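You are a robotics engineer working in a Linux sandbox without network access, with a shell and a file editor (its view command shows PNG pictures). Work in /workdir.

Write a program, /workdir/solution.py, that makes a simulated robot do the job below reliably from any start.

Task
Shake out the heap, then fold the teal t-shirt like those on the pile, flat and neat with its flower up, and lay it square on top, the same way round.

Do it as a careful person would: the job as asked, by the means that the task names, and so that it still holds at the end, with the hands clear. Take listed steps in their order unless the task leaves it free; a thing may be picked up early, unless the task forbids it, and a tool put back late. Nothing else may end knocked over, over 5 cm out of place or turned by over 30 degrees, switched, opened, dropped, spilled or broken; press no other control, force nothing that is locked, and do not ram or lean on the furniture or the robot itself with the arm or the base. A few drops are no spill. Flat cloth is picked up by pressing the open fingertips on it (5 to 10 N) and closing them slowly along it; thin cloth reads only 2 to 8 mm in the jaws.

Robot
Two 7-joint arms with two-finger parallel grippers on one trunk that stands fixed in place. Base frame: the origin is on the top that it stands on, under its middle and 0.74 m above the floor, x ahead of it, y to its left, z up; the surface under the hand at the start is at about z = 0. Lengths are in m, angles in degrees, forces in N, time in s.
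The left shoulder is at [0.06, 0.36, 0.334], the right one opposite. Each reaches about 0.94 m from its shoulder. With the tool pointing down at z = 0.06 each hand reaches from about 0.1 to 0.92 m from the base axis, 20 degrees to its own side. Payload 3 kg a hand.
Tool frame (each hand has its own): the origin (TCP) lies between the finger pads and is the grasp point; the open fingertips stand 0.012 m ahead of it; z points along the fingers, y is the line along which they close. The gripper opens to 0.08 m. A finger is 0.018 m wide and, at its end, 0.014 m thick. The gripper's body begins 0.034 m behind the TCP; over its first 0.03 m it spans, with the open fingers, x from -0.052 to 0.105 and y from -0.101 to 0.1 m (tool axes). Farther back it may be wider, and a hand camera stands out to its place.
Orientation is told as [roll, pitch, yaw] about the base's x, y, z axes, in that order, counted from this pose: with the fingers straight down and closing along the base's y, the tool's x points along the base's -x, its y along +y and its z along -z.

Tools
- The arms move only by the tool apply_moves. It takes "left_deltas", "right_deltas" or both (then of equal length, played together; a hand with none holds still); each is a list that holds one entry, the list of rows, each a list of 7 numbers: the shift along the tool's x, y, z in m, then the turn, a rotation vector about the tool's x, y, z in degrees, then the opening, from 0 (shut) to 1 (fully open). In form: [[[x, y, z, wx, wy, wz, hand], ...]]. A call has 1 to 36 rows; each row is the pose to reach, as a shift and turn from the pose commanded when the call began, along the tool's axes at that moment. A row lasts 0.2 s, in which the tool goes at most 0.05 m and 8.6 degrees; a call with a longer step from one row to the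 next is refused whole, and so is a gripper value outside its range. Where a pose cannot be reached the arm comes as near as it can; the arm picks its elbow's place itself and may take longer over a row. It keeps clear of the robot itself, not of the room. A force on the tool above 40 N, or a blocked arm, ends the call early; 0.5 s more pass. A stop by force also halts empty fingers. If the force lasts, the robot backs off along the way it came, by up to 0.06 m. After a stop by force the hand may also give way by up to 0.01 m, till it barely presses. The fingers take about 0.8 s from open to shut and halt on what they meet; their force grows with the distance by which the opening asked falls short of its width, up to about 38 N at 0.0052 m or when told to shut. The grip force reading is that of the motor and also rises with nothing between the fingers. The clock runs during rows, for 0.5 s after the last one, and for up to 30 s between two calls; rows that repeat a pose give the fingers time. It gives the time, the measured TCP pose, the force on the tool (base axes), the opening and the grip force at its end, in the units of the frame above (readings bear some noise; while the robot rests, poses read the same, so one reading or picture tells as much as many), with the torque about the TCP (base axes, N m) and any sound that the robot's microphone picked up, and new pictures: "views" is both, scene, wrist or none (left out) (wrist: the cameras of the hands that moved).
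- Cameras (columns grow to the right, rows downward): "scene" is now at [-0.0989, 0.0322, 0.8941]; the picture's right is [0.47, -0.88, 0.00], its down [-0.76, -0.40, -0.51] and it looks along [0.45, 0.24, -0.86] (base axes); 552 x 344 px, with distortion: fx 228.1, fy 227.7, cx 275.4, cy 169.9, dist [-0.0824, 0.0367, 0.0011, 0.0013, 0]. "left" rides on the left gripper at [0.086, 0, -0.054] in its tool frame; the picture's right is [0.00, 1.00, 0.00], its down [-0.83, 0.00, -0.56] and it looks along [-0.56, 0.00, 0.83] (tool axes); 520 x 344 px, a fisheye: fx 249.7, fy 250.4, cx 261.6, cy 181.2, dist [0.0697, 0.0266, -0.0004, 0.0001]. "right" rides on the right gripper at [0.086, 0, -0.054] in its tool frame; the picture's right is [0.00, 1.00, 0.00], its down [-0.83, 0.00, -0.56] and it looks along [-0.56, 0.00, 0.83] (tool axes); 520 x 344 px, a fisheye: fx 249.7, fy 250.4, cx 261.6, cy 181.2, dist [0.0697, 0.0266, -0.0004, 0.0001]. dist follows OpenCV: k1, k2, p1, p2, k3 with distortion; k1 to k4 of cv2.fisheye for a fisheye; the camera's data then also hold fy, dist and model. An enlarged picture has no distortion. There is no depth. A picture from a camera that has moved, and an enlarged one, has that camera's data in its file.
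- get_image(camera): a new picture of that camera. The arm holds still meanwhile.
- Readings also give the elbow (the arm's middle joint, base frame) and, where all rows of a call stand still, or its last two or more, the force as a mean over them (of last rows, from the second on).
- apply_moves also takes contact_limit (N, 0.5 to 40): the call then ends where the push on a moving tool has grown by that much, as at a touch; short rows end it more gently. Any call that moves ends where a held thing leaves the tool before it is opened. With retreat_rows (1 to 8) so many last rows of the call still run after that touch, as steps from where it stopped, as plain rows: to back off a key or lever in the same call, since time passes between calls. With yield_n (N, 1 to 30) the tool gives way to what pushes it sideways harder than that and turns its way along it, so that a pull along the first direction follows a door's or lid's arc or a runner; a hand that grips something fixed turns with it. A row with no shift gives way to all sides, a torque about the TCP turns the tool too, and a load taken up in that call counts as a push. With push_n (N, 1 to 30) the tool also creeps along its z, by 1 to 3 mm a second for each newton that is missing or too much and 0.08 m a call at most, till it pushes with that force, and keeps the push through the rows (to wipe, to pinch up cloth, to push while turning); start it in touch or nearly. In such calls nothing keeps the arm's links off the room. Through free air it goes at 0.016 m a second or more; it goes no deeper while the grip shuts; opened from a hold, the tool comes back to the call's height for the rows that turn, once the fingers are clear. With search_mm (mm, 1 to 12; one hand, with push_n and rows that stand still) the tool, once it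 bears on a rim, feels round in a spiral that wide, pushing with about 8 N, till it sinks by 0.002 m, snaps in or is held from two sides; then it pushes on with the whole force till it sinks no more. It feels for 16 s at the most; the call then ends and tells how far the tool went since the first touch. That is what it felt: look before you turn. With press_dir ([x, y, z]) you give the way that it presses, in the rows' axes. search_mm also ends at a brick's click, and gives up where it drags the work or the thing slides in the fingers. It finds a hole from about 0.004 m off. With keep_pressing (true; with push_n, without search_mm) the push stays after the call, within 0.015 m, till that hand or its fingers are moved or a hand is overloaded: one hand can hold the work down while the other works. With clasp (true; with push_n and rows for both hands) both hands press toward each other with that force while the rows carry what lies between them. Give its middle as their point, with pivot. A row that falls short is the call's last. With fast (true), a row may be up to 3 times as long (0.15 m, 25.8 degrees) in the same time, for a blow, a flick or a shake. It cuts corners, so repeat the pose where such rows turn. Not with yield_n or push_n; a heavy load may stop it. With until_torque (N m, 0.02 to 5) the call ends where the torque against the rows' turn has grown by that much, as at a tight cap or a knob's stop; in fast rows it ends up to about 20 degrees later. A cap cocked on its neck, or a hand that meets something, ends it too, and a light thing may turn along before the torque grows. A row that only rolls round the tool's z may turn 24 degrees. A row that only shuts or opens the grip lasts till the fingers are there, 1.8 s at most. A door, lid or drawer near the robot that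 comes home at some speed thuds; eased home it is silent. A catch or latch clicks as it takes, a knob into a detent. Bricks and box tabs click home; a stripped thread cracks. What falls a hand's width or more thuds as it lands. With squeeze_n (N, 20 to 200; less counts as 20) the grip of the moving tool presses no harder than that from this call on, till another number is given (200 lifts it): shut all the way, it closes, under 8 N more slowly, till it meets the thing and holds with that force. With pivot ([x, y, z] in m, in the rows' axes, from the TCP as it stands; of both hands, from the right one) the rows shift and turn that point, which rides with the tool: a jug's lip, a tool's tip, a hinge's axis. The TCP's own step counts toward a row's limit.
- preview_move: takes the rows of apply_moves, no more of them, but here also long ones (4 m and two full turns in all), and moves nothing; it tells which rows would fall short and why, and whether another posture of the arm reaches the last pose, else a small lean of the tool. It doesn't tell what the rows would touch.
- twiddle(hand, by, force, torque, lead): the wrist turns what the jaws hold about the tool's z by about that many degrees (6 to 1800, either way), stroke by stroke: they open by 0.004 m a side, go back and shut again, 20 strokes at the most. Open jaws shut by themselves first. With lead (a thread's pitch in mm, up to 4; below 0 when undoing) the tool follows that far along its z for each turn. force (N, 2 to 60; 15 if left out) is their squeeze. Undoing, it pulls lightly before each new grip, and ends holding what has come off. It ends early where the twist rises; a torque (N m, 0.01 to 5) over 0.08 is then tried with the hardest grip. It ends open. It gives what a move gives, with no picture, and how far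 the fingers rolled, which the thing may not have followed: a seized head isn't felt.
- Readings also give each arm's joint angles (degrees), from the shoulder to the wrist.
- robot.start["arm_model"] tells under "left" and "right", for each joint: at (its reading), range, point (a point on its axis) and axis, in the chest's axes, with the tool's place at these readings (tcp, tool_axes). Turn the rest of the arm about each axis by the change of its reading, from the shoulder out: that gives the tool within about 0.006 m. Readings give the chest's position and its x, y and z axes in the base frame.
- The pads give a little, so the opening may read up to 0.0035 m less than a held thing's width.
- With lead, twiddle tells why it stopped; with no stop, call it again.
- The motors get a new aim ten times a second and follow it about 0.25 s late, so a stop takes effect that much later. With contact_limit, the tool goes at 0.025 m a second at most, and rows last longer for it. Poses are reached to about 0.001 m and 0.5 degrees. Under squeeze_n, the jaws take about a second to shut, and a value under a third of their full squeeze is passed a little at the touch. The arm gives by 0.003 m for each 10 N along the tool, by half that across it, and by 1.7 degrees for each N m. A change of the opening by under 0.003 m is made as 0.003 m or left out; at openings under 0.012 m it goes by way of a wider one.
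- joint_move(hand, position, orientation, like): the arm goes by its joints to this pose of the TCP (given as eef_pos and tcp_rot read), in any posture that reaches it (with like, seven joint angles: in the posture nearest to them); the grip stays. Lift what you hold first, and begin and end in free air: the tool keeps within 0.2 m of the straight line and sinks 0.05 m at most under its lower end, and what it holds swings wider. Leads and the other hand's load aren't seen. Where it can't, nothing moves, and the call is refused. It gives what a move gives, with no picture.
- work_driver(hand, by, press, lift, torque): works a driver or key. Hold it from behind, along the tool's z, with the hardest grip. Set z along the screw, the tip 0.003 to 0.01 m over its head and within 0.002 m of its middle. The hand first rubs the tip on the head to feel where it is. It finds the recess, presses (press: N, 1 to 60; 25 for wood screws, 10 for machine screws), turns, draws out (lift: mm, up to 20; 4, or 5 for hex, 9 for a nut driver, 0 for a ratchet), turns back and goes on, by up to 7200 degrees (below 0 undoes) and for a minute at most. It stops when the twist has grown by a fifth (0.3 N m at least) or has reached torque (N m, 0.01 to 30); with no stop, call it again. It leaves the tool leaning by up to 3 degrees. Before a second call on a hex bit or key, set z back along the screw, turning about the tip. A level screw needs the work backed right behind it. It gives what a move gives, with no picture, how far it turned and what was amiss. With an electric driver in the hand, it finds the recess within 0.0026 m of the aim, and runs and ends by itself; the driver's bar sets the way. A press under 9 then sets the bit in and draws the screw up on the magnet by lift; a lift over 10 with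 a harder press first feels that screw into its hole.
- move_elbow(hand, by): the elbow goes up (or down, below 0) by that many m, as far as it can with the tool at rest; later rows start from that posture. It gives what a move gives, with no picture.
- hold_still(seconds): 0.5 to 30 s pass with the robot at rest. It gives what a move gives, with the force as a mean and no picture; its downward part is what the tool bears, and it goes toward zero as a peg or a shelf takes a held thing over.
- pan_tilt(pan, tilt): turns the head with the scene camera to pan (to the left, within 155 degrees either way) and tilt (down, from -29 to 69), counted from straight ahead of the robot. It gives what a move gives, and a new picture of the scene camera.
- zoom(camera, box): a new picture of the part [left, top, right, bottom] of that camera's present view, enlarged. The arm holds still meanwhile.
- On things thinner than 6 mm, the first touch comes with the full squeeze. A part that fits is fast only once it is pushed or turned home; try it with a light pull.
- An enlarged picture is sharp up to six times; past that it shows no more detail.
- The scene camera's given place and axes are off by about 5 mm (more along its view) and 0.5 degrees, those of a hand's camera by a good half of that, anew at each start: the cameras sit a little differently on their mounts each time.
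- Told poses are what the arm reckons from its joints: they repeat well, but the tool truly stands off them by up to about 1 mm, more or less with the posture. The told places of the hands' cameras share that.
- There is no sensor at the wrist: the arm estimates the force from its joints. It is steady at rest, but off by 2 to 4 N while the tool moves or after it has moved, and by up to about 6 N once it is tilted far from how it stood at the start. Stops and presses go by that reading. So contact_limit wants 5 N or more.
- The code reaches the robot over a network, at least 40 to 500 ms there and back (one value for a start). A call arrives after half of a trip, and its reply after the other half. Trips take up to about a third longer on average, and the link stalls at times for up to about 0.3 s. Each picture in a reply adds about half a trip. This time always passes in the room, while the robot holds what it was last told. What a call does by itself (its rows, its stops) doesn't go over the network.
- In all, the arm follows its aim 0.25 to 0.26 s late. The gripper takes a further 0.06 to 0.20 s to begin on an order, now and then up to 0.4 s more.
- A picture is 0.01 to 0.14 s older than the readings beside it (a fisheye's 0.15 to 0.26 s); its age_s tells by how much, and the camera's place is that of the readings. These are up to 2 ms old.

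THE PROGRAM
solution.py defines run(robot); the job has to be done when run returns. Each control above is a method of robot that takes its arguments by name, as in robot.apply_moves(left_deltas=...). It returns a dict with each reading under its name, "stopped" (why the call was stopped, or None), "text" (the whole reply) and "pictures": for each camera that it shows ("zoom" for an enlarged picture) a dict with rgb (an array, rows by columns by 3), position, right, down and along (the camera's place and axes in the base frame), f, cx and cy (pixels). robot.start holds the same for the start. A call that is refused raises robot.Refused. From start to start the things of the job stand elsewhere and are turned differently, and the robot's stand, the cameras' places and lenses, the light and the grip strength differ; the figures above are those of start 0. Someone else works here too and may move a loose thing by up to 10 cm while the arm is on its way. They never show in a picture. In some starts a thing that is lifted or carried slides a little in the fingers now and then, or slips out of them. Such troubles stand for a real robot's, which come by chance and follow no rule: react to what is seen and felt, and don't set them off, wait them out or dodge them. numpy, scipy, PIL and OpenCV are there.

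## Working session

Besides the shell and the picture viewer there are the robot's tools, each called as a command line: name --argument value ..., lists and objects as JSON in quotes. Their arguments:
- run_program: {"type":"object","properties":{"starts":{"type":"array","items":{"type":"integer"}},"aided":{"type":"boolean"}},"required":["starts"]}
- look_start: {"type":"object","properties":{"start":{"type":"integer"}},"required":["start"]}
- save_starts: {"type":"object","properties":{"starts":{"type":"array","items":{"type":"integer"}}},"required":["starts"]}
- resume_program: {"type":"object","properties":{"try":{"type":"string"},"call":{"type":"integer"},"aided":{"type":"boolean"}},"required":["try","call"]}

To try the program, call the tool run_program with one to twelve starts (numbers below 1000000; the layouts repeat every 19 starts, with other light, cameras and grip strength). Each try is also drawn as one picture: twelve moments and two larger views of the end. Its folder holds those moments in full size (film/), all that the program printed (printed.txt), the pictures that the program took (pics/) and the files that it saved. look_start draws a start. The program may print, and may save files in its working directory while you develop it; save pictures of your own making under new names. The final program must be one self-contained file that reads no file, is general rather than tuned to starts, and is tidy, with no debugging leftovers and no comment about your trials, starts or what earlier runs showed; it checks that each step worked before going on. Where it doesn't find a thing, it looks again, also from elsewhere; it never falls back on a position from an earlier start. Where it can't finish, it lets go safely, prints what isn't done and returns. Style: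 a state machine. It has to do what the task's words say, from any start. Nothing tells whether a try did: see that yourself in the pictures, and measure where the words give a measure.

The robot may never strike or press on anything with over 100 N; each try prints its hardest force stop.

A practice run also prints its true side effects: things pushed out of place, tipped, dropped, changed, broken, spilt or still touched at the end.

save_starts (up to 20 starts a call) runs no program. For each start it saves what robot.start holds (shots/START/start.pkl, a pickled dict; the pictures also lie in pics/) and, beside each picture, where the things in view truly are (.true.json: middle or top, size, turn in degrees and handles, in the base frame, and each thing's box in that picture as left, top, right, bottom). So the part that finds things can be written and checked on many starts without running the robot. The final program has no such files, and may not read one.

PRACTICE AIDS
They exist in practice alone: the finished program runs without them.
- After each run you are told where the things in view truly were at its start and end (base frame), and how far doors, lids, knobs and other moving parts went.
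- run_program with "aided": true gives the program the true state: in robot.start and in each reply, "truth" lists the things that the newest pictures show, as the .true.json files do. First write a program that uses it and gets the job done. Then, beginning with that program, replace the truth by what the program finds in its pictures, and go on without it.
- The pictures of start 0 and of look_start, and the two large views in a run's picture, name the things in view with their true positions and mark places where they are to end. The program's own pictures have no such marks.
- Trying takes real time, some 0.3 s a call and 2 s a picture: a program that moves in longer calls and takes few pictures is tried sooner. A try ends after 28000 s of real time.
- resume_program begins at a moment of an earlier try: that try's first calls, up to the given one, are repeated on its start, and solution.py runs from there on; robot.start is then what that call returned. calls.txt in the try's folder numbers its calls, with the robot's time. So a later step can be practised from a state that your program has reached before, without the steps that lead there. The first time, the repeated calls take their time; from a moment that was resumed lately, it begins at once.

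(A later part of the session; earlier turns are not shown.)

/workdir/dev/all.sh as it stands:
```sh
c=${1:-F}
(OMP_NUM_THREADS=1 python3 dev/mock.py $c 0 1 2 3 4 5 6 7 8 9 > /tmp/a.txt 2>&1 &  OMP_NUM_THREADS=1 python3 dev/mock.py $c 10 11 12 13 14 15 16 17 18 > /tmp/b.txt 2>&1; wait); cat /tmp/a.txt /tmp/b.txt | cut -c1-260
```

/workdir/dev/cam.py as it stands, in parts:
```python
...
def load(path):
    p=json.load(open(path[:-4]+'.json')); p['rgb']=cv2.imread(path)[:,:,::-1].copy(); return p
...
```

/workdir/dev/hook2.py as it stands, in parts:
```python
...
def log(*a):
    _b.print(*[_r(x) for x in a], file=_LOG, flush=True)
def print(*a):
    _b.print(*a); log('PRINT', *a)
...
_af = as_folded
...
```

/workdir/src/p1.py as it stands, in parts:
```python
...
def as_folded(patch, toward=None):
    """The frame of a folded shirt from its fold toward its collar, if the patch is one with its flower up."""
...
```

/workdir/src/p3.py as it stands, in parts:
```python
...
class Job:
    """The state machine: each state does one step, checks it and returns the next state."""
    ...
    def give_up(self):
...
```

```bash
cd /workdir; cat dev/trace.py; time sh dev/all.sh F
```

```text
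_let = Job.let_go
def _let2(self, hands, *a, **k):
    log('   let_go', {h: (self.rig.place(h), yaw_of(self.rig.axes(h)), self.rig.axes(h)[:, 2]) for h in hands})
    return _let(self, hands, *a, **k)
Job.let_go = _let2
_pinch = Job.pinch
def _pinch2(self, ways, *a, **k):
    log('   pinch', {h: (w[1][0], yaw_of(w[1][1]), w[1][1][:, 2]) for h, w in ways.items()})
    return _pinch(self, ways, *a, **k)
Job.pinch = _pinch2
_pulls = Job.pulls
def _pulls2(self, packet):
    r = _pulls(self, packet)
    log('   goal', self.goal, 'packet', packet, 'spin %.1f' % wrap(angle_of(packet.along) - angle_of(self.goal.along)), 'misfit', self.misfits(packet).max(), 'pulls', [(e, t[-1]) for e, t in r])
    return r
Job.pulls = _pulls2
_pic = Rig.picture
def _pic2(self, camera):
    r = self.call('get_image', camera=camera)
    t = [(t['centre'], t['yaw']) for t in r.get('truth') or [] if 'yaw' in t]
    if t: log('   PILE', t)
    return r['pictures'][camera]
Rig.picture = _pic2
_mis = Job.misfits
def _mis2(self, packet):
    import sys
    if sys._getframe(1).f_code.co_name == 'check_stack': log('   STACK', packet, 'goal', self.goal, 'misfit', _mis(self, packet).max())
    return _mis(self, packet)
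Job.misfits = _mis2
_draw = Job.draw
def _draw2(self, ear, track):
    log('   draw', ear, [(p, round(s)) for p, s in track])
    return _draw(self, ear, track)
Job.draw = _draw2
_ex = Job.excess
def _ex2(self, patch, side, stations):
    r = _ex(self, patch, side, stations)
    log('   excess', side, 'allow', float(self.allowance), 'u0', float(stations[0]), (1000 * r).round().astype(int).tolist())
    return r
Job.excess = _ex2
_fl = Patch.flowers
def _fl2(self):
    r = _fl(self)
    log('   flowers', [(m, round(s), round(o, 2)) for m, s, o in r])
    return r
Patch.flowers = _fl2
   release tow [('left', [0.145, 0.667, 0.072], -13, 20)]
0 F turned 4 9 ok t=277 calls=144 middle=0.00 top=0.042 {'arms': (0.025, 'spread_by_hem'), 'wall': (0.019, 'fold_side'), 'q6': (8.943, 'fold_side'), 'gnd': (0.012, 'fold_side'), 'own': (0.07, 'turn_over')}
   release tow [('left', [0.227, 0.613, 0.072], 31, 31)]
1 F turned 4 7 ok t=274 calls=145 middle=0.00 top=0.042 {'arms': (0.016, 'fold_side'), 'wall': (0.019, 'fold_side'), 'q6': (8.978, 'fold_side'), 'gnd': (0.012, 'fold_side'), 'own': (0.069, 'turn_over')}
   release tow [('left', [0.173, 0.608, 0.072], 46, 31)]
2 F turned 4 9 ok t=277 calls=145 middle=0.00 top=0.042 {'arms': (0.025, 'spread_by_hem'), 'wall': (0.016, 'fold_side'), 'q6': (5.184, 'spread_by_hem'), 'gnd': (0.012, 'fold_side'), 'own': (0.063, 'turn_over')}
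   release tow [('left', [0.154, 0.658, 0.072], 13, 20)]
3 F turned 4 7 ok t=277 calls=146 middle=0.00 top=0.042 {'arms': (0.016, 'fold_side'), 'wall': (0.019, 'fold_side'), 'q6': (8.968, 'fold_side'), 'gnd': (0.009, 'fold_half'), 'own': (0.069, 'turn_over')}
   release tow [('left', [0.091, 0.666, 0.072], -7, 22)]
4 F turned 4 7 ok t=285 calls=148 middle=0.00 top=0.042 {'arms': (0.019, 'fold_side'), 'wall': (0.017, 'fold_side'), 'q6': (4.63, 'fold_half'), 'gnd': (0.017, 'fold_half'), 'own': (0.074, 'spread_by_corners')}
   release tow [('left', [0.195, 0.633, 0.072], 53, 17)]
5 F turned 4 7 ok t=278 calls=145 middle=0.00 top=0.042 {'arms': (0.025, 'fold_side'), 'wall': (0.016, 'fold_side'), 'q6': (9.0, 'survey'), 'gnd': (0.012, 'fold_side'), 'own': (0.069, 'turn_over')}
   release tow [('left', [0.161, 0.266, 0.072], -6, 47)]
6 F turned 4 11 ok t=290 calls=152 middle=-0.16 top=0.042 {'arms': (0.02, 'turn_over'), 'wall': (-0.001, 'survey'), 'q6': (4.06, 'fold_side'), 'gnd': (0.007, 'fold_side'), 'own': (0.04, 'tow')}
   release tow [('left', [0.13, 0.225, 0.072], -82, 46)]
7 F turned 4 11 ok t=289 calls=151 middle=-0.19 top=0.042 {'arms': (0.022, 'fold_side'), 'wall': (0.022, 'fold_side'), 'q6': (-0.475, 'fold_side'), 'gnd': (0.015, 'fold_side'), 'own': (0.038, 'tow')}
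   release tow [('left', [0.128, 0.66, 0.072], 24, 17)]
8 F turned 4 8 ok t=282 calls=145 middle=0.00 top=0.042 {'arms': (0.018, 'spread_by_hem'), 'wall': (-0.008, 'survey'), 'q6': (4.334, 'spread_by_hem'), 'gnd': (0.012, 'fold_half'), 'own': (0.052, 'turn_over')}
   release tow [('left', [0.208, 0.299, 0.072], 29, 43)]
9 F turned 4 10 ok t=286 calls=150 middle=-0.14 top=0.042 {'arms': (0.025, 'turn_over'), 'wall': (0.019, 'fold_side'), 'q6': (6.233, 'fold_side'), 'gnd': (0.005, 'spread_by_sleeves'), 'own': (0.04, 'fold_side')}
   release tow [('left', [0.21, 0.248, 0.072], 4, 43)]
10 F turned 4 9 ok t=287 calls=149 middle=-0.20 top=0.042 {'arms': (0.022, 'fold_side'), 'wall': (0.022, 'fold_side'), 'q6': (-1.498, 'fold_side'), 'gnd': (0.005, 'fold_side'), 'own': (0.045, 'turn_over')}
   release tow [('left', [0.218, 0.617, 0.072], 35, 31)]
11 F turned 4 8 ok t=276 calls=146 middle=0.00 top=0.042 {'arms': (0.017, 'fold_side'), 'wall': (0.019, 'fold_side'), 'q6': (8.998, 'fold_side'), 'gnd': (0.008, 'fold_half'), 'own': (0.069, 'turn_over')}
   release tow [('left', [0.193, 0.258, 0.072], 7, 44)]
12 F turned 4 8 ok t=280 calls=147 middle=-0.15 top=0.042 {'arms': (0.025, 'fold_side'), 'wall': (0.015, 'turn_over'), 'q6': (4.631, 'fold_side'), 'gnd': (0.005, 'fold_side'), 'own': (0.04, 'fold_side')}
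   release tow [('left', [0.146, 0.661, 0.072], 18, 20)]
13 F turned 4 7 ok t=275 calls=145 middle=0.00 top=0.042 {'arms': (0.017, 'fold_side'), 'wall': (0.019, 'fold_side'), 'q6': (9.0, 'survey'), 'gnd': (0.013, 'fold_side'), 'own': (0.069, 'turn_over')}
   release tow [('left', [0.194, 0.247, 0.072], 2, 44)]
14 F turned 4 10 ok t=286 calls=149 middle=-0.16 top=0.042 {'arms': (0.022, 'fold_side'), 'wall': (0.018, 'fold_side'), 'q6': (3.45, 'fold_side'), 'gnd': (0.005, 'turn_over'), 'own': (0.055, 'turn_over')}
   release tow [('left', [0.195, 0.7, 0.072], -26, 31)]
15 F turned 4 8 ok t=285 calls=151 middle=0.00 top=0.042 {'arms': (0.019, 'spread_by_hem'), 'wall': (0.017, 'fold_side'), 'q6': (6.545, 'fold_half'), 'gnd': (0.012, 'fold_half'), 'own': (0.059, 'turn_over')}
   release tow [('left', [0.187, 0.223, 0.072], -3, 43)]
16 F turned 4 9 ok t=285 calls=147 middle=-0.20 top=0.042 {'arms': (0.022, 'fold_side'), 'wall': (0.018, 'fold_side'), 'q6': (-0.894, 'fold_side'), 'gnd': (0.005, 'spread_by_hem'), 'own': (0.047, 'turn_over')}
   release tow [('left', [0.129, 0.67, 0.072], 14, 31)]
17 F turned 4 4 ok t=272 calls=142 middle=0.00 top=0.042 {'arms': (0.021, 'fold_half'), 'wall': (0.016, 'survey'), 'q6': (4.395, 'fold_side'), 'gnd': (0.013, 'fold_half'), 'own': (0.052, 'turn_over')}
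   release tow [('left', [0.236, 0.616, 0.072], 27, 31)]
18 F turned 4 8 ok t=273 calls=144 middle=0.00 top=0.042 {'arms': (0.024, 'fold_side'), 'wall': (0.018, 'fold_side'), 'q6': (5.156, 'spread_by_hem'), 'gnd': (0.012, 'fold_side'), 'own': (0.063, 'turn_over')}
real	2m38.518s
user	4m50.544s
sys	0m6.194s
```

```bash
cd /workdir; ls runs | tail -14; f=$(ls runs/046_start140/pics/*scene*.json | head -1); cat $f; cat dev/build.py
```

```text
045_start116
045_start118
046_start133
046_start135
046_start137
046_start138
046_start140
046_start141
046_start143
046_start145
046_start146
046_start148
046_start149
046_start150
{"position": [-0.1002, -0.0211, 0.8888], "right": [-0.3318, -0.9434, 0.0], "down": [-0.8481, 0.2983, -0.4379], "along": [0.4131, -0.1453, -0.899], "f": 260.9, "cx": 275.4, "cy": 169.9, "fy": 260.5, "dist": [-0.0824, 0.0367, 0.0011, 0.0013, 0], "model": "radial", "age_s": 0.088}import sys,re
s=open('src/p1.py').read()+open('src/p2.py').read()+open('src/p3.py').read()
if len(sys.argv)>1:
    body=s[s.index('# ------------------------------------------------------------ states'):]
    states=[n for n in re.findall(r'    def (\w+)\(self\):',body) if n not in ('find_shirt','hem_from_head','give_up','shoulders')]
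    s+='\n_STATES=%r\n'%states+open('dev/hook2.py').read()
    for f in sys.argv[1:]:
        if f!='-': s+=open(f).read()
open('solution.py','w').write(s)
compile(s,'solution.py','exec')
```

```bash
cd /workdir; cat dev/hook2.py; for s in 135 140; do python3 -c "
import json;print(json.load(open('runs/046_start$s/pics/000_scene.json'))['f'])" 2>/dev/null; ls runs/046_start$s/pics | head -3; done
cat > dev/cap.py <<'E'
_tl = Job.take_lowest
def _tl2(self):
    if self.passes == 0 and self.rig.now['t'] > 190:
        log('DEV STOP'); return self.give_up()
    return _tl(self)
_tl2.__name__ = 'take_lowest'
Job.take_lowest = _tl2
E
```

```text
import time as _time, json as _json, builtins as _b
_T0 = _time.time()
_call = Rig.call
_LOG = open('log.txt', 'w')
_N = [0]
def _r(x):
    if isinstance(x, (np.ndarray, np.floating, float)): return np.round(x, 3).tolist()
    if isinstance(x, Frame): return 'Frame(%s %.0fdeg %.3fx%.3f)' % (np.round(x.origin, 3).tolist(), angle_of(x.along), x.length, x.width)
    if isinstance(x, dict): return {k: _r(v) for k, v in x.items()}
    if isinstance(x, (list, tuple)): return [_r(v) for v in x]
    return x
def log(*a):
    _b.print(*[_r(x) for x in a], file=_LOG, flush=True)
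def print(*a):
    _b.print(*a); log('PRINT', *a)
def _traced(self, tool, **o):
    r = _call(self, tool, **o)
    _N[0] += 1
    if 'left_eef_pos' in r and tool not in ('get_image', 'pan_tilt'):
        f = lambda v: ' '.join('%.3f' % x for x in v)
        g = lambda v: ' '.join('%.0f' % x for x in v)
        notes = [l[:420] for l in r['text'].split('\n') if any(w in l for w in ('leant', 'stopped', 'short', 'sound', 'thud', 'could not', 'near as', 'reach', 'slower', 'longer'))]
        n = len((o.get('left_deltas') or o.get('right_deltas') or [[]])[0])
        log('#%d %s n=%d t=%.1f w=%.0f' % (_N[0], tool[:5], n, r['t'], _time.time() - _T0),
              *['| %s %s F %s w %.4f q %s' % (h[0], f(r[h + '_eef_pos']), ' '.join('%.1f' % x for x in r[h + '_contact_force']), r[h + '_gripper_width'], g(r[h + '_joint angles'])) for h in HANDS if h + '_deltas' in o or o.get('hand') == h], *(['!!'] + notes if notes else []))
    t = [t for t in r.get('truth') or [] if t['name'] == 'teal t-shirt']
    if t and r.get('pictures'):
        log('#%d TRUE' % _N[0], _json.dumps({k: v for k, v in t[0].items() if k not in ('name', 'box', 'boxes', 'centre')}, separators=(',', ':')))
    return r
Rig.call = _traced
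def _state(name):
    f = getattr(Job, name)
    def g(self):
        log('STATE', name, 'after call', _N[0], 'wall %.0f' % (_time.time() - _T0))
        return f(self)
    g.__name__ = name
    setattr(Job, name, g)
for _n in _STATES: _state(_n)
def _logged(name, show=lambda a, r: r):
    f = globals()[name]
    def g(*a, **k):
        r = f(*a, **k); log('  ', name, show(a, r)); return r
    globals()[name] = g
_logged('table_edges'); _logged('flower_height'); _logged('lowest_tip')
_af = as_folded
def as_folded(p):
    r = _af(p)
    if p.pic.get('model') == 'fisheye': log('   as_folded', r, p.flower(), p.flower_area * 1e4, p.area)
    return r
_logged('open_hem', lambda a, r: (r, r and a[0].seam(r)))
_ab = as_body
def as_body(patch, toward, reach):
    r = _ab(patch, toward, reach)
    if reach > 0.17: log('   as_body', r, 'flower', patch.flower_area * 1e4, 'area', patch.area)
    return r
270.0
000_left.json
000_left.png
000_right.json
260.9
000_left.json
000_left.png
000_right.json
```

```bash
cd /workdir; python3 - <<'E'
s=open('dev/hook2.py').read()
s=s.replace("def as_folded(p):\n    r = _af(p)","def as_folded(p, *a):\n    r = _af(p, *a)")
open('dev/hook2.py','w').write(s)
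E
grep -n "def as_folded" -A22 src/p2.py; grep -n "def as_body\|def open_hem\|def table_edges\|def flower_height\|def lowest_tip" src/p2.py src/p1.py
cat >> dev/cap.py <<'E'
_init = Job.__init__
def _init2(self, robot):
    _init(self, robot)
    if abs(robot.start['pictures']['scene']['f'] - 260.9) < 0.06:
        self.drags = 1; log('FORCED DRAGS')
Job.__init__ = _init2
E
sed -n 1,60p dev/mock.py
```

```text
src/p1.py:217:def table_edges(views):
src/p1.py:345:def flower_height(patch, pic, bounds):
src/p1.py:372:def as_body(patch, toward, reach):
src/p1.py:392:def open_hem(patch):
src/p1.py:422:def lowest_tip(scene, a, b, grip):
"""Offline dry run: kinematic robot, painted pictures, scripted cloth."""
import sys,pickle,json,time
exec(open('src/p1.py').read()+open('src/p2.py').read()+open('src/p3.py').read())
PILES={0:(.163,.562,-17),1:None}
def dens(P,n=12):
    P=np.array(P,float); return np.vstack([np.linspace(a,b,n,endpoint=False) for a,b in zip(P,np.roll(P,-1,0))])
def shirt_poly(tuck):
    t=[(0.27,0.18),(0.36,0.18)] if tuck else [(0.27,0.205),(0.33,0.24)]
    h=[(0,0.157),(0.26,0.157)]+t+[(0.39,0.135),(0.44,0.055),(0.425,0)]
    return h+[(u,-v) for u,v in h[-2::-1]]
class Refused(Exception): pass
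class Mock:
    Refused=Refused
    def __init__(s,n,case):
        s.start=pickle.load(open(f'shots/{n}/start.pkl','rb')); s.case=case
        s.arms={h:Arm(s.start,h) for h in HANDS}; s.q={h:np.array([s.start[h+'_joint angles']]) for h in HANDS}
        s.w={h:0.08 for h in HANDS}; s.t=0; s.head=s.start['head pan, tilt']
        T=json.load(open(f'shots/{n}/pics/000_scene.true.json'))['things']; c=np.array(T[0]['centre'][:2])
        s.far=0.645 if c[0]<0.15 else 0.745; s.left=0.545 if c[1]<0 else 0.845
        import glob
        p=[t for m in (n,n+19) for f in glob.glob(f'shots/{m}/pics/*.true.json') for t in json.load(open(f))['things'] if 'yaw' in t]
        if p: p=max(p,key=lambda t:t['centre'][2]); pc,pa=np.array(p['centre'][:2]),p['yaw']+90
        else:
            b=[as_folded(x) for x in patches(s.start['pictures']['scene'],0.04,Room(s.far,s.left).bounds())]; b=[x for x in b if x][0]; pc,pa=b.point(b.length/2),angle_of(b.along)
        s.pile=Frame(pc-0.106*heading(pa),heading(pa),0.212,0.178)
        s.cloth=[c+0.085*heading(a) for a in range(0,360,30)]; s.cmd={h:s.fk(h) for h in HANDS}
        s.flower=None; s.worst={}; s.state=''; s.room=Room(s.far,s.left,s.pile,0.042); s.calls=0
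    def fk(s,h):
        a=s.arms[h]; T,S=a.links(s.q[h]); return T[0,7]@a.tcp+S[0,7],T[0,7]@a.tool
    def reply(s,cams=()):
        s.calls+=1
        r={'t':s.t,'stopped':None,'text':'','pictures':{c:s.paint(c) for c in cams}}
        for h in HANDS:
            p,R=s.fk(h); r[h+'_eef_pos']=p; r[h+'_tcp_rot']=Rotation.from_matrix(R@TOOL_DOWN).as_euler('xyz',degrees=True)
            r[h+'_gripper_width']=s.w[h]; r[h+'_contact_force']=[0,0,0]; r[h+'_joint angles']=s.q[h][0]
        return r
    def paint(s,cam):
        if cam in HANDS:
            pic=dict(s.start['pictures'][cam]); p,R=s.fk(cam)
            pic.update(position=p+R@HAND_CAMERA,right=R[:,1],down=R@[-.829,0,-.559],along=R@[-.559,0,.829])
        else:
            pic=dict(s.start['pictures']['scene']); pan,tilt=s.head; R=turn(UP,pan)@turn(ACROSS,tilt)
            pic.update(right=-R[:,1],down=-R[:,2],along=R[:,0])
        H,W=pic['rgb'].shape[:2]; im=np.full((H,W,3),(120,115,110),np.uint8)
        d=rays(pic,np.mgrid[:W,:H].reshape(2,-1).T); g=pic['position']-d*(pic['position'][2]/np.minimum(d[:,2:],-1e-6))
        im[((g[:,0]<s.far)&(g[:,0]>-.1)&(g[:,1]<s.left)&(g[:,1]>s.left-1.24)).reshape(W,H).T]=(160,125,85)
        def poly(P,z,c):
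            P=np.insert(dens(P),2,z,axis=1)
            if ((P-pic['position'])@pic['along']).min()>0.03: cv2.fillPoly(im,[np.rint(project(pic,P)*8).astype(np.int32)],c,shift=3)
        def flower(c,z):
            for k in range(5): poly([c+0.025*heading(72*k)+0.011*heading(a) for a in range(0,360,30)],z,(230,230,220))
        if cam in HANDS or s.left<0.6:
            poly(s.pile.corners(),0.042,(40,130,140)); flower(s.pile.point(0.075),0.042)
        if s.cloth is not None: poly(s.cloth,0.006,(40,130,140))
        if s.flower is not None: flower(s.flower,0.01)
        pic['rgb']=im; return pic
    def note(s):
        b={h:s.arms[h].balls(s.q[h])[0] for h in HANDS}
        v=dict(arms=gap(b['left'],RADIUS,b['right'],RADIUS),wall=min(min(s.room.to_far_wall(x),s.room.to_left_wall(x)) for x in b.values()),gnd=min(s.room.to_ground(x) for x in b.values()),q6=min(q[0,5] for q in s.q.values()),own=min(gap(x[WRIST],RADIUS[WRIST],x[TRUNK],RADIUS[TRUNK]) for x in b.values()))
        w=s.worst.setdefault(s.state,{})
```

```bash
cd /workdir; grep -n "def as_folded" -A22 src/p1.py; grep -n "def flowers" -A28 src/p1.py; sed -n 60,200p dev/mock.py
```

```text
356:def as_folded(patch, toward=None):
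357-    """The frame of a folded shirt from its fold toward its collar, if the patch is one with its flower up."""
358-    flower = patch.flower()
359-    if flower is None or not patch.whole:
360-        return None
361-    box = patch.box(patch.box(AHEAD[:2]).middle() - flower if toward is None else toward)
362-    square = patch.area > 0.82 * box.length * box.width
363-    sized = 0.17 < box.length < 0.28 and 0.13 < box.width < 0.24
364-    if not (square and sized and abs(box.local(flower)[1]) < 0.025):
365-        return None
366-    us, vs = np.linspace(0.02, box.length - 0.04, 12), np.linspace(-0.05, 0.05, 6)
367-    sides = np.polyfit(us, [np.mean(patch.sides(box, u)) for u in us], 1)[0]
368-    fold = np.polyfit(vs, [patch.end(box, v) for v in vs], 1)[0]
369-    return patch.box_along(unit(box.along + (0.7 * sides - 0.3 * fold) * left_of(box.along)))
370-
371-
372-def as_body(patch, toward, reach):
373-    """The frame of a shirt from the middle of its hem, if it lies open for so far that way from the hem."""
374-    frame = Frame(patch.centre, unit(toward))
375-    steps = np.arange(0.05, reach, 0.01)
376-    slope = offset = 0.0
377-    for _ in range(4):
378-        frame = Frame(frame.point(0, offset), unit(frame.along + np.clip(slope, -0.3, 0.3) * left_of(frame.along)))
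264:    def flowers(self):
265-        """For each flower that shows whole: its middle, the heading of one of its five petals, and how round it is."""
266-        points = on_plane(self.pic, self.flower_pixels, self.z * UP)[:, :2] if len(self.flower_pixels) else []
267-        found, share = [], self.flower_area / max(len(points), 1)
268-        while len(points) * share > 0.0006:
269-            middle = points[np.argmax((cdist(points[::5], points) < 0.045).sum(1)) * 5]
270-            for _ in range(4):
271-                near = np.linalg.norm(points - middle, axis=1) < 0.055
272-                middle = points[near].mean(0)
273-            offsets = (points[near] - middle) @ [1, 1j]
274-            petals = np.sum(np.abs(offsets) ** 3 * np.exp(5j * np.angle(offsets))) / np.sum(np.abs(offsets) ** 3)
275-            spin = np.angle(petals, deg=True) / 5
276-            sizes = np.bincount(np.rint((np.angle(offsets, deg=True) - spin) / 72).astype(int) % 5, minlength=5)
277-            if near.sum() * share > 0.0006 and abs(petals) > 0.15 and sizes.min() > 0.55 * sizes.max():
278-                found.append((middle, spin, math.sqrt(np.divide(*np.linalg.eigvalsh(np.cov(points[near].T))))))
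279-            points = points[~near]
280-        return found
281-
282-    def covers(self, points):
283-        points = np.asarray(points)
284-        return sample(self.mask, project(self.pic, np.insert(points, 2, self.z, axis=-1))) > 0
285-
286-    def inward(self, point, reach=0.05):
287-        """The direction from a point of the edge into the cloth."""
288-        grid = np.mgrid[-1:1.01:0.1, -1:1.01:0.1].reshape(2, -1).T * reach
289-        grid = grid[np.hypot(*grid.T) <= reach]
290-        inside = grid[self.covers(point + grid)]
291-        return unit(inside.mean(0) if len(inside) else self.centre - point)
292-
        w=s.worst.setdefault(s.state,{})
        for k in v: w[k]=min(w.get(k,9),v[k])
    def apply_moves(s,views=None,fast=False,push_n=None,**k):
        hs=[h for h in HANDS if h+'_deltas' in k]; n=len(k[hs[0]+'_deltas'][0]); assert n<=36
        base=dict(s.cmd)
        for i in range(n):
            for h in hs:
                row=k[h+'_deltas'][0][i]; assert 0<=row[6]<=1
                p=base[h][0]+base[h][1]@row[:3]; R=base[h][1]@Rotation.from_rotvec(row[3:6],degrees=True).as_matrix()
                f=3 if fast else 1
                if np.linalg.norm(p-s.cmd[h][0])>0.05*f or np.degrees(Rotation.from_matrix(R.T@s.cmd[h][1]).magnitude())>8.6*f: raise Refused('step')
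                s.cmd[h]=p,R
                s.q[h],m=s.arms[h].solve(s.q[h],(p-(0.008*UP if push_n else 0))[None],R[None],8); s.w[h]=max(0.003,row[6]*JAW)
                w=s.worst.setdefault(s.state,{}); w['miss']=min(w.get('miss',0),-m[0])
            s.note(); s.t+=0.2
        if push_n:
            for h in hs: s.cmd[h]=s.fk(h)
        s.t+=0.7
        if views and s.state=='fold_side': return dict(s.reply(),pictures={h:dict(s.paint(h),rgb=np.zeros((344,520,3),np.uint8)) for h in hs})
        if views and s.state=='fold_half': s.cloth=[p-[0.11,0] for p in s.cloth]
        return s.reply(hs if views else ())
    def get_image(s,camera): return s.reply([camera])
    def pan_tilt(s,pan,tilt): s.head=pan,tilt; return s.reply(['scene'])
    def zoom(s,camera,box): return {'pictures':{'zoom':s.paint('scene')}}
    def move_elbow(s,hand,by):
        s.q[hand]=s.arms[hand].upright(*s.fk(hand))[None]; s.t+=2; return s.reply()
    def joint_move(s,hand,position,orientation,like):
        s.swings=getattr(s,'swings',0)+1
        for q in np.linspace(s.q[hand][0],like,20): s.q[hand]=q[None]; s.note()
        s.cmd[hand]=s.fk(hand); s.t+=2; return s.reply()
_choose=Rig.choose
DEBUG=[False]
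def why(rig,offers):
    res=rig.rehearse({h:[w for _,w in o] for h,o in offers.items()})
    for h in offers:
        balls,room,strain=res[h]; print('   why unreachable',int(np.isinf(strain).sum())); room=np.where(np.isinf(strain),-9+room,room)
        i=int(np.argmax(room)); b=balls[i]
        terms=dict(wall=np.minimum(rig.room.to_far_wall(b)-.015,rig.room.to_left_wall(b)-.025),own=gap(b[:,WRIST],RADIUS[WRIST],b[:,TRUNK],RADIUS[TRUNK])-.02,mast=gap(b[:,WRIST],RADIUS[WRIST],MAST[:,:3],MAST[:,3])-.01,gnd=3*rig.room.to_ground(b))
        w=offers[h][i][1]
        print('   why',h,'ok',int((room>=0).sum()),'/',len(room),'best',round(room[i],3),'cost',offers[h][i][0],{k:(round(float(v.min()),3),int(v.argmin())) for k,v in terms.items()},'of',len(b),np.round(w[1 if len(w)>1 else 0][0],3))
    g=[(gap(res['left'][0][i],RADIUS,res['right'][0][j],RADIUS),i,j) for i in (np.where((res['left'][1]>=0)&np.isfinite(res['left'][2]))[0] if 'left' in offers else [0])[:120] for j in (np.where((res['right'][1]>=0)&np.isfinite(res['right'][2]))[0] if 'right' in offers else [0])[:120]]
    if g: x=max(g,key=lambda x:x[0].min()); k=int(x[0].argmin()); a,b=res['left'][0][x[1],k],res['right'][0][x[2],k]; d=cdist(a,b)-RADIUS[:,None]-RADIUS; print('   why arms',np.round(x[0],3).tolist(),np.unravel_index(d.argmin(),d.shape),a[-6].round(2),b[-6].round(2))
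def choose(self,offers,*a):
    r=_choose(self,offers,*a)
    if r is None and DEBUG[0] and not a: why(self,offers)
    return r
Rig.choose=choose
_safe=Rig.safe
def safe(self,ways):
    r=_safe(self,ways)
    if not r and DEBUG[0]: why(self,{h:[(0,w)] for h,w in ways.items()}); print({h:self.joints(h).round() for h in HANDS},{h:yaw_of(self.axes(h)) for h in HANDS})
    return r
Rig.safe=safe
def dry(n,case,verbose=False):
    DEBUG[0]=verbose; m=Mock(n,case); job=Job(m); G=globals(); job.check_stack=lambda:None
    G['hanging_outline']=lambda pic,grip: np.rint(project(pic,np.array([grip,grip-(0.47 if job.passes else 0.3)*UP,grip-0.1*ACROSS]))).astype(int)
    G['lowest_tip']=lambda sc,a,b,grip: grip+[-0.03,0.03*(-1)**n,-(0.43 if job.passes else 0.24)]
    orig=job.let_go
    m.hem=np.array([-1.,0]); Patch.seam=lambda p,f: 0.05*(f.along@m.hem>0.9); m.up=case=='F'
    def let_go(hands,*a,**k):
        L,R=[job.rig.place(h)[:2] for h in HANDS]; st=m.state; c=(L+R)/2; m.flower=None
        if st=='spread_by_corners':
            j=1 if n%2 else -1; m.cloth=[c+[x,j*y] for x,y in ((-.01,.26),(.05,.2),(.18,.05),(.25,-.07),(.27,-.14),(.15,-.15),(.03,-.2),(-.01,-.26))]
        elif st=='spread_by_sleeves':
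            m.cloth=[c+p for p in ((-.01,.235),(.05,.2),(.06,.157),(.33,.157),(.33,-.157),(.06,-.157),(.05,-.2),(-.01,-.235))]
            m.hem=np.array([-1.,0])
            if case in 'STUV' and not hasattr(m,'did'):
                m.did=1
                m.hem=heading((90,-90,70,-110)['STUV'.index(case)]+10*(n%3-1)); f=Frame(c+[0.18,0]-0.2*m.hem,m.hem); m.cloth=[f.point(*p) for p in shirt_poly(1)]
        elif st=='spread_by_hem':
            d=np.array([-1.,0]); m.hem=d; m.f=Frame(c-0.025*d,d); m.P=np.array(shirt_poly(n%2)); m.cloth=[m.f.point(*p) for p in m.P]
            if case=='R' and not hasattr(m,'did'): m.did=1; m.f=Frame(c-0.025*d,d); m.cloth=[m.f.point(min(p[0],0.37),p[1]*0.94) for p in m.P]
            if m.up: m.flower=m.f.point(0.29)
        elif st in ('turn_over','spread_by_shoulders'):
            d=np.array([-1.,0]) if st!='turn_over' else np.array([0,1.])*np.sign((R-L)[0]); m.hem=d; m.up=False
            kk=0.33 if st!='turn_over' else 0.28
            f=Frame(c-kk*d,d); m.cloth=[f.point(min(p[0],kk+0.02),p[1]) for p in shirt_poly(1)]
        elif st=='fold_side':
            sd=job.sides_left[0]; m.P[:,1]=sd*np.minimum(sd*m.P[:,1],job.crease(m.P[:,0])); m.cloth=[m.f.point(*p) for p in m.P]
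        elif st=='fold_half':
            m.cloth=[c+p for p in ((-.175,.09),(.03,.092),(.045,.05),(.045,-.05),(.03,-.092),(-.175,-.09))]; m.flower=c+[-0.095,0]
        elif st=='tow': m.cloth=None
        if verbose or st=='tow': print('   release',st,[(h,np.round(job.rig.place(h),3).tolist(),round(yaw_of(job.rig.axes(h))),round(math.degrees(math.acos(min(1,-job.rig.axes(h)[2,2]))))) for h in hands])
        orig(hands,*a,**k)
    job.let_go=let_go
    state=job.survey; out=[]
    while state:
        m.state=state.__name__; t=time.time(); t0=m.t
        try: state=state()
        except Trouble as e:
            import traceback
            print(n,case,'TROUBLE in',m.state,e,[f.name+':%d'%f.lineno for f in traceback.extract_tb(e.__traceback__)][1:]); return job,m
        if verbose: print(m.state,'cpu %.1f sim %.0f'%(time.time()-t,m.t-t0),{k:round(float(v),3) for k,v in m.worst.get(m.state,{}).items()})
    print(n,case,'turned'*('turn_over' in m.worst),job.spreads,getattr(m,'swings',0),'ok t=%.0f calls=%d middle=%.2f top=%.3f'%(m.t,m.calls,job.middle,job.room.pile_top),{k:(round(float(min(w[k] for w in m.worst.values())),3),min(m.worst,key=lambda s:m.worst[s][k])) for k in ('arms','wall','q6','gnd','own')})
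    return job,m
if __name__=='__main__':
    ns=[int(a) for a in sys.argv[2:]]
    for n in ns:
        for case in sys.argv[1].replace('v',''): dry(n,case,'v' in sys.argv[1])
```

```bash
cd /workdir; python3 dev/build.py dev/trace.py dev/cap.py; sed "s#^exec(open('src/p1.py').*#exec(open('solution.py').read())#" dev/mock.py > /tmp/mockh.py; timeout 100 python3 /tmp/mockh.py F 3 | cut -c1-200; tail -5 log.txt | cut -c1-200
```

```text
   release tow [('left', [0.154, 0.658, 0.072], 13, 20)]
3 F turned 4 7 ok t=277 calls=146 middle=0.00 top=0.042 {'arms': (0.016, 'fold_side'), 'wall': (0.019, 'fold_side'), 'q6': (8.968, 'fold_side'), 'gnd': (0.009, 'fold_half'), 'own': (0.069, 'turn_over'
   let_go {'left': [[0.154, 0.658, 0.072], 13.371, [-0.239, -0.245, -0.939]]}
#148 apply n=1 t=273.2 w=18 | l 0.153 0.658 0.072 F 0.0 0.0 0.0 w 0.0400 q -37 6 -32 159 -9 35 -50
#149 apply n=3 t=274.5 w=18 | l 0.170 0.675 0.138 F 0.0 0.0 0.0 w 0.0400 q -36 -6 -33 155 -14 49 -45
#150 apply n=8 t=276.8 w=18 | l 0.420 0.340 0.360 F 0.0 0.0 0.0 w 0.0800 q -4 -35 7 148 4 67 -1
PRINT 3 F turned 4 7 ok t=277 calls=146 middle=0.00 top=0.042 {'arms': [0.016, 'fold_side'], 'wall': [0.019, 'fold_side'], 'q6': [8.968, 'fold_side'], 'gnd': [0.009, 'fold_half'], 'own': [0.069, 'turn
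```

run_program --starts '[140,135,153,155,156,158,160,161,163,166,167,170]'

```text
start 140: the program ran to its end; ended at 410 s after 176 calls; force stops 0; side effects: none; picture: runs/047_start140/film.png
truly, at the start (base frame, m): teal t-shirt middle [0.212, -0.191, 0.032], its own corners (two of the hem, then the upper outer ends) [[0.133, -0.195, 0.001], [0.205, -0.186, 0.001], [0.262, -0.289, 0.001], [0.157, -0.114, 0.001]], the middle of its top edge [0.296, -0.213, 0.005], 20% lying open
truly, at the end (base frame, m): teal t-shirt middle [0.198, 0.146, 0.055], its own corners (two of the hem, then the upper outer ends) [[0.267, 0.2, 0.053], [0.252, 0.104, 0.06], [0.228, 0.147, 0.054], [0.202, 0.232, 0.06]], the middle of its top edge [0.307, 0.197, 0.043], 30% lying open; purple cloth middle [0.517, 0.384, 0.016], its own corners [[0.483, 0.496, 0.001], [0.429, 0.361, 0.013], [0.491, 0.226, 0.022], [0.628, 0.407, 0.001]], 37% lying open; folded teal t-shirt middle [0.21, 0.153, 0.031], turned -70.0 degrees; folded teal t-shirt middle [0.221, 0.161, 0.01], turned -74.0 degrees
truly, parts that move: window handle turns from 0 (shut) to 90 (open) degrees: 0 at the start, 0 to 0 on the way, 0 at the end
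The shirt lies folded on the pile.

start 135: the program ran to its end; ended at 271 s after 124 calls; force stops 0; side effects: none; picture: runs/047_start135/film.png
truly, at the start (base frame, m): teal t-shirt middle [0.209, 0.113, 0.035], its own corners (two of the hem, then the upper outer ends) [[0.216, 0.157, 0.001], [0.236, 0.107, 0.002], [0.219, -0.003, 0.001], [0.151, 0.153, 0.001]], the middle of its top edge [0.208, 0.083, 0.056], 18% lying open; folded teal t-shirt middle [0.226, 0.519, 0.031], turned -84.0 degrees; folded teal t-shirt middle [0.238, 0.527, 0.01], turned -87.0 degrees; purple cloth middle [0.518, 0.683, 0.016], its own corners [[0.483, 0.795, 0.001], [0.429, 0.661, 0.013], [0.491, 0.526, 0.022], [0.628, 0.707, 0.001]], 37% lying open
truly, at the end (base frame, m): teal t-shirt middle [0.471, 0.055, 0.022], its own corners (two of the hem, then the upper outer ends) [[0.425, 0.029, 0.001], [0.403, -0.067, 0.002], [0.481, -0.032, 0.001], [0.494, 0.067, 0.006]], the middle of its top edge [0.577, 0.139, 0.008], 31% lying open; folded teal t-shirt middle [0.226, 0.519, 0.031], turned -84.0 degrees; folded teal t-shirt middle [0.238, 0.527, 0.01], turned -87.0 degrees
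truly, parts that move: window handle turns from 0 (shut) to 90 (open) degrees: 0 at the start, 0 to 0 on the way, 0 at the end
check_packet: the packet is not square or not of the pile's length
Not done: the shirt does not lie folded on the pile.
The shirt lies folded on the pile.

start 153: the program ran to its end; ended at 344 s after 157 calls; force stops 0; side effects: none; picture: runs/047_start153/film.png
truly, at the start (base frame, m): teal t-shirt middle [0.209, 0.113, 0.035], its own corners (two of the hem, then the upper outer ends) [[0.216, 0.157, 0.001], [0.236, 0.107, 0.002], [0.219, -0.002, 0.001], [0.151, 0.153, 0.001]], the middle of its top edge [0.208, 0.084, 0.056], 18% lying open; folded teal t-shirt middle [0.249, 0.513, 0.031], turned -102.0 degrees; folded teal t-shirt middle [0.258, 0.511, 0.01], turned -104.0 degrees; purple cloth middle [0.517, 0.684, 0.016], its own corners [[0.483, 0.796, 0.001], [0.429, 0.661, 0.013], [0.491, 0.526, 0.022], [0.628, 0.707, 0.001]], 37% lying open
truly, at the end (base frame, m): teal t-shirt middle [0.24, 0.504, 0.054], its own corners (two of the hem, then the upper outer ends) [[0.335, 0.497, 0.058], [0.302, 0.458, 0.053], [0.296, 0.466, 0.057], [0.262, 0.531, 0.05]], the middle of its top edge [0.348, 0.497, 0.054], 27% lying open; folded teal t-shirt middle [0.248, 0.513, 0.031], turned -101.0 degrees; folded teal t-shirt middle [0.258, 0.511, 0.01], turned -104.0 degrees
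truly, parts that move: window handle turns from 0 (shut) to 90 (open) degrees: 0 at the start, 0 to 0 on the way, 0 at the end
The shirt lies folded on the pile.

start 155: the program ran to its end; ended at 372 s after 164 calls; force stops 0; side effects: none; picture: runs/047_start155/film.png
truly, at the start (base frame, m): teal t-shirt middle [0.206, 0.091, 0.032], its own corners (two of the hem, then the upper outer ends) [[0.285, 0.095, 0.001], [0.213, 0.086, 0.001], [0.157, 0.189, 0.001], [0.261, 0.014, 0.001]], the middle of its top edge [0.122, 0.113, 0.005], 21% lying open; purple cloth middle [0.518, 0.683, 0.016], its own corners [[0.483, 0.795, 0.001], [0.429, 0.661, 0.013], [0.491, 0.526, 0.022], [0.628, 0.707, 0.001]], 37% lying open; folded teal t-shirt middle [0.182, 0.556, 0.031], turned -100.0 degrees; folded teal t-shirt middle [0.192, 0.553, 0.01], turned -102.0 degrees
truly, at the end (base frame, m): teal t-shirt middle [0.178, 0.55, 0.054], its own corners (two of the hem, then the upper outer ends) [[0.244, 0.567, 0.05], [0.236, 0.506, 0.048], [0.22, 0.534, 0.056], [0.2, 0.564, 0.048]], the middle of its top edge [0.3, 0.535, 0.037], 30% lying open
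truly, parts that move: window handle turns from 0 (shut) to 90 (open) degrees: 0 at the start, 0 to 0 on the way, 0 at the end
The shirt lies folded on the pile.

start 156: the program ran to its end; ended at 308 s after 138 calls; force stops 0; side effects: none; picture: runs/047_start156/film.png
truly, at the start (base frame, m): teal t-shirt middle [0.109, 0.113, 0.035], its own corners (two of the hem, then the upper outer ends) [[0.116, 0.157, 0.001], [0.136, 0.107, 0.002], [0.119, -0.003, 0.001], [0.051, 0.153, 0.001]], the middle of its top edge [0.108, 0.083, 0.056], 18% lying open; window handle middle [0.679, -0.094, 0.587], turned to 0.0 degrees (shut 0.0, open 90.0); purple cloth middle [0.418, 0.683, 0.016], its own corners [[0.383, 0.795, 0.001], [0.329, 0.661, 0.013], [0.391, 0.526, 0.022], [0.528, 0.707, 0.001]], 37% lying open
truly, at the end (base frame, m): teal t-shirt middle [0.121, 0.556, 0.055], its own corners (two of the hem, then the upper outer ends) [[0.19, 0.542, 0.057], [0.183, 0.523, 0.055], [0.166, 0.48, 0.054], [0.153, 0.613, 0.052]], the middle of its top edge [0.231, 0.536, 0.042], 27% lying open; window handle middle [0.679, -0.094, 0.587], turned to 0.0 degrees (shut 0.0, open 90.0)
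truly, parts that move: window handle turns from 0 (shut) to 90 (open) degrees: 0 at the start, 0 to 0 on the way, 0 at the end
The shirt lies folded on the pile.

start 158: the program ran to its end; ended at 376 s after 157 calls; force stops 0; side effects: none; picture: runs/047_start158/film.png
truly, at the start (base frame, m): teal t-shirt middle [0.212, -0.191, 0.032], its own corners (two of the hem, then the upper outer ends) [[0.133, -0.195, 0.001], [0.205, -0.186, 0.001], [0.261, -0.289, 0.001], [0.157, -0.114, 0.001]], the middle of its top edge [0.296, -0.213, 0.005], 20% lying open
truly, at the end (base frame, m): teal t-shirt middle [0.46, -0.127, 0.023], its own corners (two of the hem, then the upper outer ends) [[0.347, -0.165, 0.002], [0.477, -0.176, 0.002], [0.493, -0.073, 0.001], [0.543, -0.093, 0.009]], the middle of its top edge [0.523, -0.125, 0.038], 26% lying open; purple cloth middle [0.518, 0.383, 0.016], its own corners [[0.483, 0.495, 0.001], [0.429, 0.361, 0.013], [0.491, 0.226, 0.022], [0.628, 0.407, 0.001]], 37% lying open; folded teal t-shirt middle [0.205, 0.169, 0.031], turned -98.0 degrees; folded teal t-shirt middle [0.215, 0.165, 0.01], turned -101.0 degrees; window handle middle [0.779, -0.394, 0.587], turned to 0.0 degrees (shut 0.0, open 90.0)
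truly, parts that move: window handle turns from 0 (shut) to 90 (open) degrees: 0 at the start, 0 to 0 on the way, 0 at the end
check_packet: the packet is not square or not of the pile's length
Not done: the shirt does not lie folded on the pile.
The shirt lies folded on the pile.

start 160: the program ran to its end; ended at 311 s after 126 calls; force stops 0; side effects: none; picture: runs/047_start160/film.png
truly, at the start (base frame, m): teal t-shirt middle [0.106, 0.091, 0.032], its own corners (two of the hem, then the upper outer ends) [[0.185, 0.095, 0.001], [0.113, 0.086, 0.001], [0.057, 0.189, 0.001], [0.161, 0.014, 0.001]], the middle of its top edge [0.022, 0.113, 0.005], 21% lying open; folded teal t-shirt middle [0.181, 0.567, 0.031], turned -86.0 degrees; window handle middle [0.679, -0.093, 0.587], turned to 0.0 degrees (shut 0.0, open 90.0); folded teal t-shirt middle [0.193, 0.573, 0.01], turned -89.0 degrees; purple cloth middle [0.417, 0.684, 0.016], its own corners [[0.383, 0.796, 0.001], [0.329, 0.661, 0.013], [0.391, 0.526, 0.022], [0.528, 0.707, 0.001]], 37% lying open
truly, at the end (base frame, m): teal t-shirt middle [0.175, 0.563, 0.054], its own corners (two of the hem, then the upper outer ends) [[0.241, 0.613, 0.054], [0.239, 0.555, 0.047], [0.23, 0.52, 0.051], [0.232, 0.628, 0.053]], the middle of its top edge [0.291, 0.569, 0.043], 27% lying open; window handle middle [0.679, -0.093, 0.587], turned to 0.0 degrees (shut 0.0, open 90.0)
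truly, parts that move: window handle turns from 0 (shut) to 90 (open) degrees: 0 at the start, 0 to 0 on the way, 0 at the end
The shirt lies folded on the pile.

start 161: the program ran to its end; ended at 392 s after 161 calls; force stops 0; side effects: none; picture: runs/047_start161/film.png
truly, at the start (base frame, m): teal t-shirt middle [0.212, -0.191, 0.032], its own corners (two of the hem, then the upper outer ends) [[0.133, -0.195, 0.001], [0.205, -0.186, 0.001], [0.262, -0.289, 0.001], [0.157, -0.114, 0.001]], the middle of its top edge [0.296, -0.213, 0.005], 20% lying open
truly, at the end (base frame, m): teal t-shirt middle [0.47, -0.129, 0.015], its own corners (two of the hem, then the upper outer ends) [[0.51, -0.06, 0.008], [0.555, -0.121, 0.005], [0.533, -0.113, 0.023], [0.453, -0.049, 0.001]], the middle of its top edge [0.575, -0.08, 0.002], 31% lying open; purple cloth middle [0.517, 0.384, 0.016], its own corners [[0.483, 0.496, 0.001], [0.429, 0.361, 0.013], [0.491, 0.226, 0.022], [0.628, 0.407, 0.001]], 37% lying open; folded teal t-shirt middle [0.245, 0.2, 0.031], turned -106.0 degrees; folded teal t-shirt middle [0.255, 0.201, 0.01], turned -108.0 degrees; window handle middle [0.779, -0.393, 0.587], turned to 0.0 degrees (shut 0.0, open 90.0)
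truly, parts that move: window handle turns from 0 (shut) to 90 (open) degrees: 0 at the start, 0 to 0 on the way, 0 at the end
check_packet: the top of the packet does not lie smooth and straight
Not done: the shirt does not lie folded on the pile.
The shirt lies folded on the pile.

start 163: the program ran to its end; ended at 325 s after 131 calls; force stops 0; side effects: none; picture: runs/047_start163/film.png
truly, at the start (base frame, m): teal t-shirt middle [0.212, 0.109, 0.032], its own corners (two of the hem, then the upper outer ends) [[0.133, 0.105, 0.001], [0.205, 0.114, 0.001], [0.261, 0.011, 0.001], [0.157, 0.186, 0.001]], the middle of its top edge [0.296, 0.087, 0.005], 20% lying open; folded teal t-shirt middle [0.248, 0.52, 0.031], turned -97.0 degrees; folded teal t-shirt middle [0.258, 0.516, 0.01], turned -99.0 degrees; purple cloth middle [0.517, 0.684, 0.016], its own corners [[0.483, 0.796, 0.001], [0.429, 0.661, 0.013], [0.491, 0.526, 0.022], [0.628, 0.707, 0.001]], 37% lying open
truly, at the end (base frame, m): teal t-shirt middle [0.246, 0.512, 0.054], its own corners (two of the hem, then the upper outer ends) [[0.326, 0.516, 0.052], [0.327, 0.466, 0.051], [0.276, 0.508, 0.048], [0.275, 0.587, 0.049]], the middle of its top edge [0.357, 0.493, 0.042], 27% lying open; folded teal t-shirt middle [0.247, 0.52, 0.031], turned -97.0 degrees; folded teal t-shirt middle [0.258, 0.516, 0.01], turned -99.0 degrees
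truly, parts that move: window handle turns from 0 (shut) to 90 (open) degrees: 0 at the start, 0 to 0 on the way, 0 at the end
The shirt lies folded on the pile.

start 166: the program ran to its end; ended at 382 s after 163 calls; force stops 0; side effects: none; picture: runs/047_start166/film.png
truly, at the start (base frame, m): teal t-shirt middle [0.209, -0.187, 0.035], its own corners (two of the hem, then the upper outer ends) [[0.216, -0.143, 0.001], [0.236, -0.193, 0.002], [0.219, -0.302, 0.001], [0.151, -0.147, 0.001]], the middle of its top edge [0.208, -0.216, 0.056], 18% lying open
truly, at the end (base frame, m): teal t-shirt middle [0.228, 0.163, 0.055], its own corners (two of the hem, then the upper outer ends) [[0.298, 0.175, 0.051], [0.289, 0.101, 0.053], [0.262, 0.181, 0.051], [0.246, 0.235, 0.062]], the middle of its top edge [0.344, 0.167, 0.043], 27% lying open; purple cloth middle [0.517, 0.384, 0.016], its own corners [[0.483, 0.496, 0.001], [0.429, 0.361, 0.013], [0.491, 0.226, 0.022], [0.628, 0.407, 0.001]], 37% lying open; folded teal t-shirt middle [0.238, 0.146, 0.031], turned -91.0 degrees; folded teal t-shirt middle [0.248, 0.148, 0.01], turned -94.0 degrees; window handle middle [0.779, -0.393, 0.587], turned to 0.0 degrees (shut 0.0, open 90.0)
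truly, parts that move: window handle turns from 0 (shut) to 90 (open) degrees: 0 at the start, 0 to 0 on the way, 0 at the end
The shirt lies folded on the pile.

start 167: the program ran to its end; ended at 330 s after 159 calls; force stops 1, the hardest at 40 N; side effects: none; picture: runs/047_start167/film.png
truly, at the start (base frame, m): teal t-shirt middle [0.106, 0.091, 0.032], its own corners (two of the hem, then the upper outer ends) [[0.185, 0.095, 0.001], [0.113, 0.086, 0.001], [0.057, 0.189, 0.001], [0.161, 0.014, 0.001]], the middle of its top edge [0.022, 0.113, 0.005], 21% lying open; purple cloth middle [0.418, 0.683, 0.016], its own corners [[0.383, 0.795, 0.001], [0.329, 0.661, 0.013], [0.391, 0.526, 0.022], [0.528, 0.707, 0.001]], 37% lying open
truly, at the end (base frame, m): teal t-shirt middle [0.108, 0.576, 0.055], its own corners (two of the hem, then the upper outer ends) [[0.162, 0.561, 0.05], [0.152, 0.538, 0.052], [0.097, 0.51, 0.05], [0.167, 0.604, 0.051]], the middle of its top edge [0.212, 0.515, 0.03], 29% lying open; window handle middle [0.679, -0.094, 0.587], turned to 0.0 degrees (shut 0.0, open 90.0)
truly, parts that move: window handle turns from 0 (shut) to 90 (open) degrees: 0 at the start, 0 to 0 on the way, 0 at the end
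fold_half: a pinch failed: a move was stopped (stopped in row 10 (left hand): the force on the tool passed its limit at 40 N (the readings are from after the stop); the commanded pose is now the measured one)
The shirt lies folded on the pile.

start 170: the program ran to its end; ended at 235 s after 112 calls; force stops 0; side effects: none; picture: runs/047_start170/film.png
truly, at the start (base frame, m): teal t-shirt middle [0.209, 0.087, 0.035], its own corners (two of the hem, then the upper outer ends) [[0.202, 0.043, 0.001], [0.182, 0.093, 0.002], [0.199, 0.203, 0.001], [0.267, 0.047, 0.001]], the middle of its top edge [0.21, 0.117, 0.056], 18% lying open; folded teal t-shirt middle [0.251, 0.513, 0.031], turned -107.0 degrees; folded teal t-shirt middle [0.26, 0.514, 0.01], turned -109.0 degrees
truly, at the end (base frame, m): teal t-shirt middle [0.419, 0.008, 0.017], its own corners (two of the hem, then the upper outer ends) [[0.571, -0.064, 0.004], [0.52, -0.083, 0.002], [0.345, -0.014, 0.028], [0.428, 0.125, 0.002]], the middle of its top edge [0.294, 0.086, 0.004], 33% lying open; folded teal t-shirt middle [0.251, 0.513, 0.031], turned -107.0 degrees; folded teal t-shirt middle [0.26, 0.514, 0.01], turned -109.0 degrees
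truly, parts that move: window handle turns from 0 (shut) to 90 (open) degrees: 0 at the start, 0 to 0 on the way, 0 at the end
fold_side: a side fold is not straight
Not done: the shirt does not lie folded on the pile.
The shirt lies folded on the pile.
```

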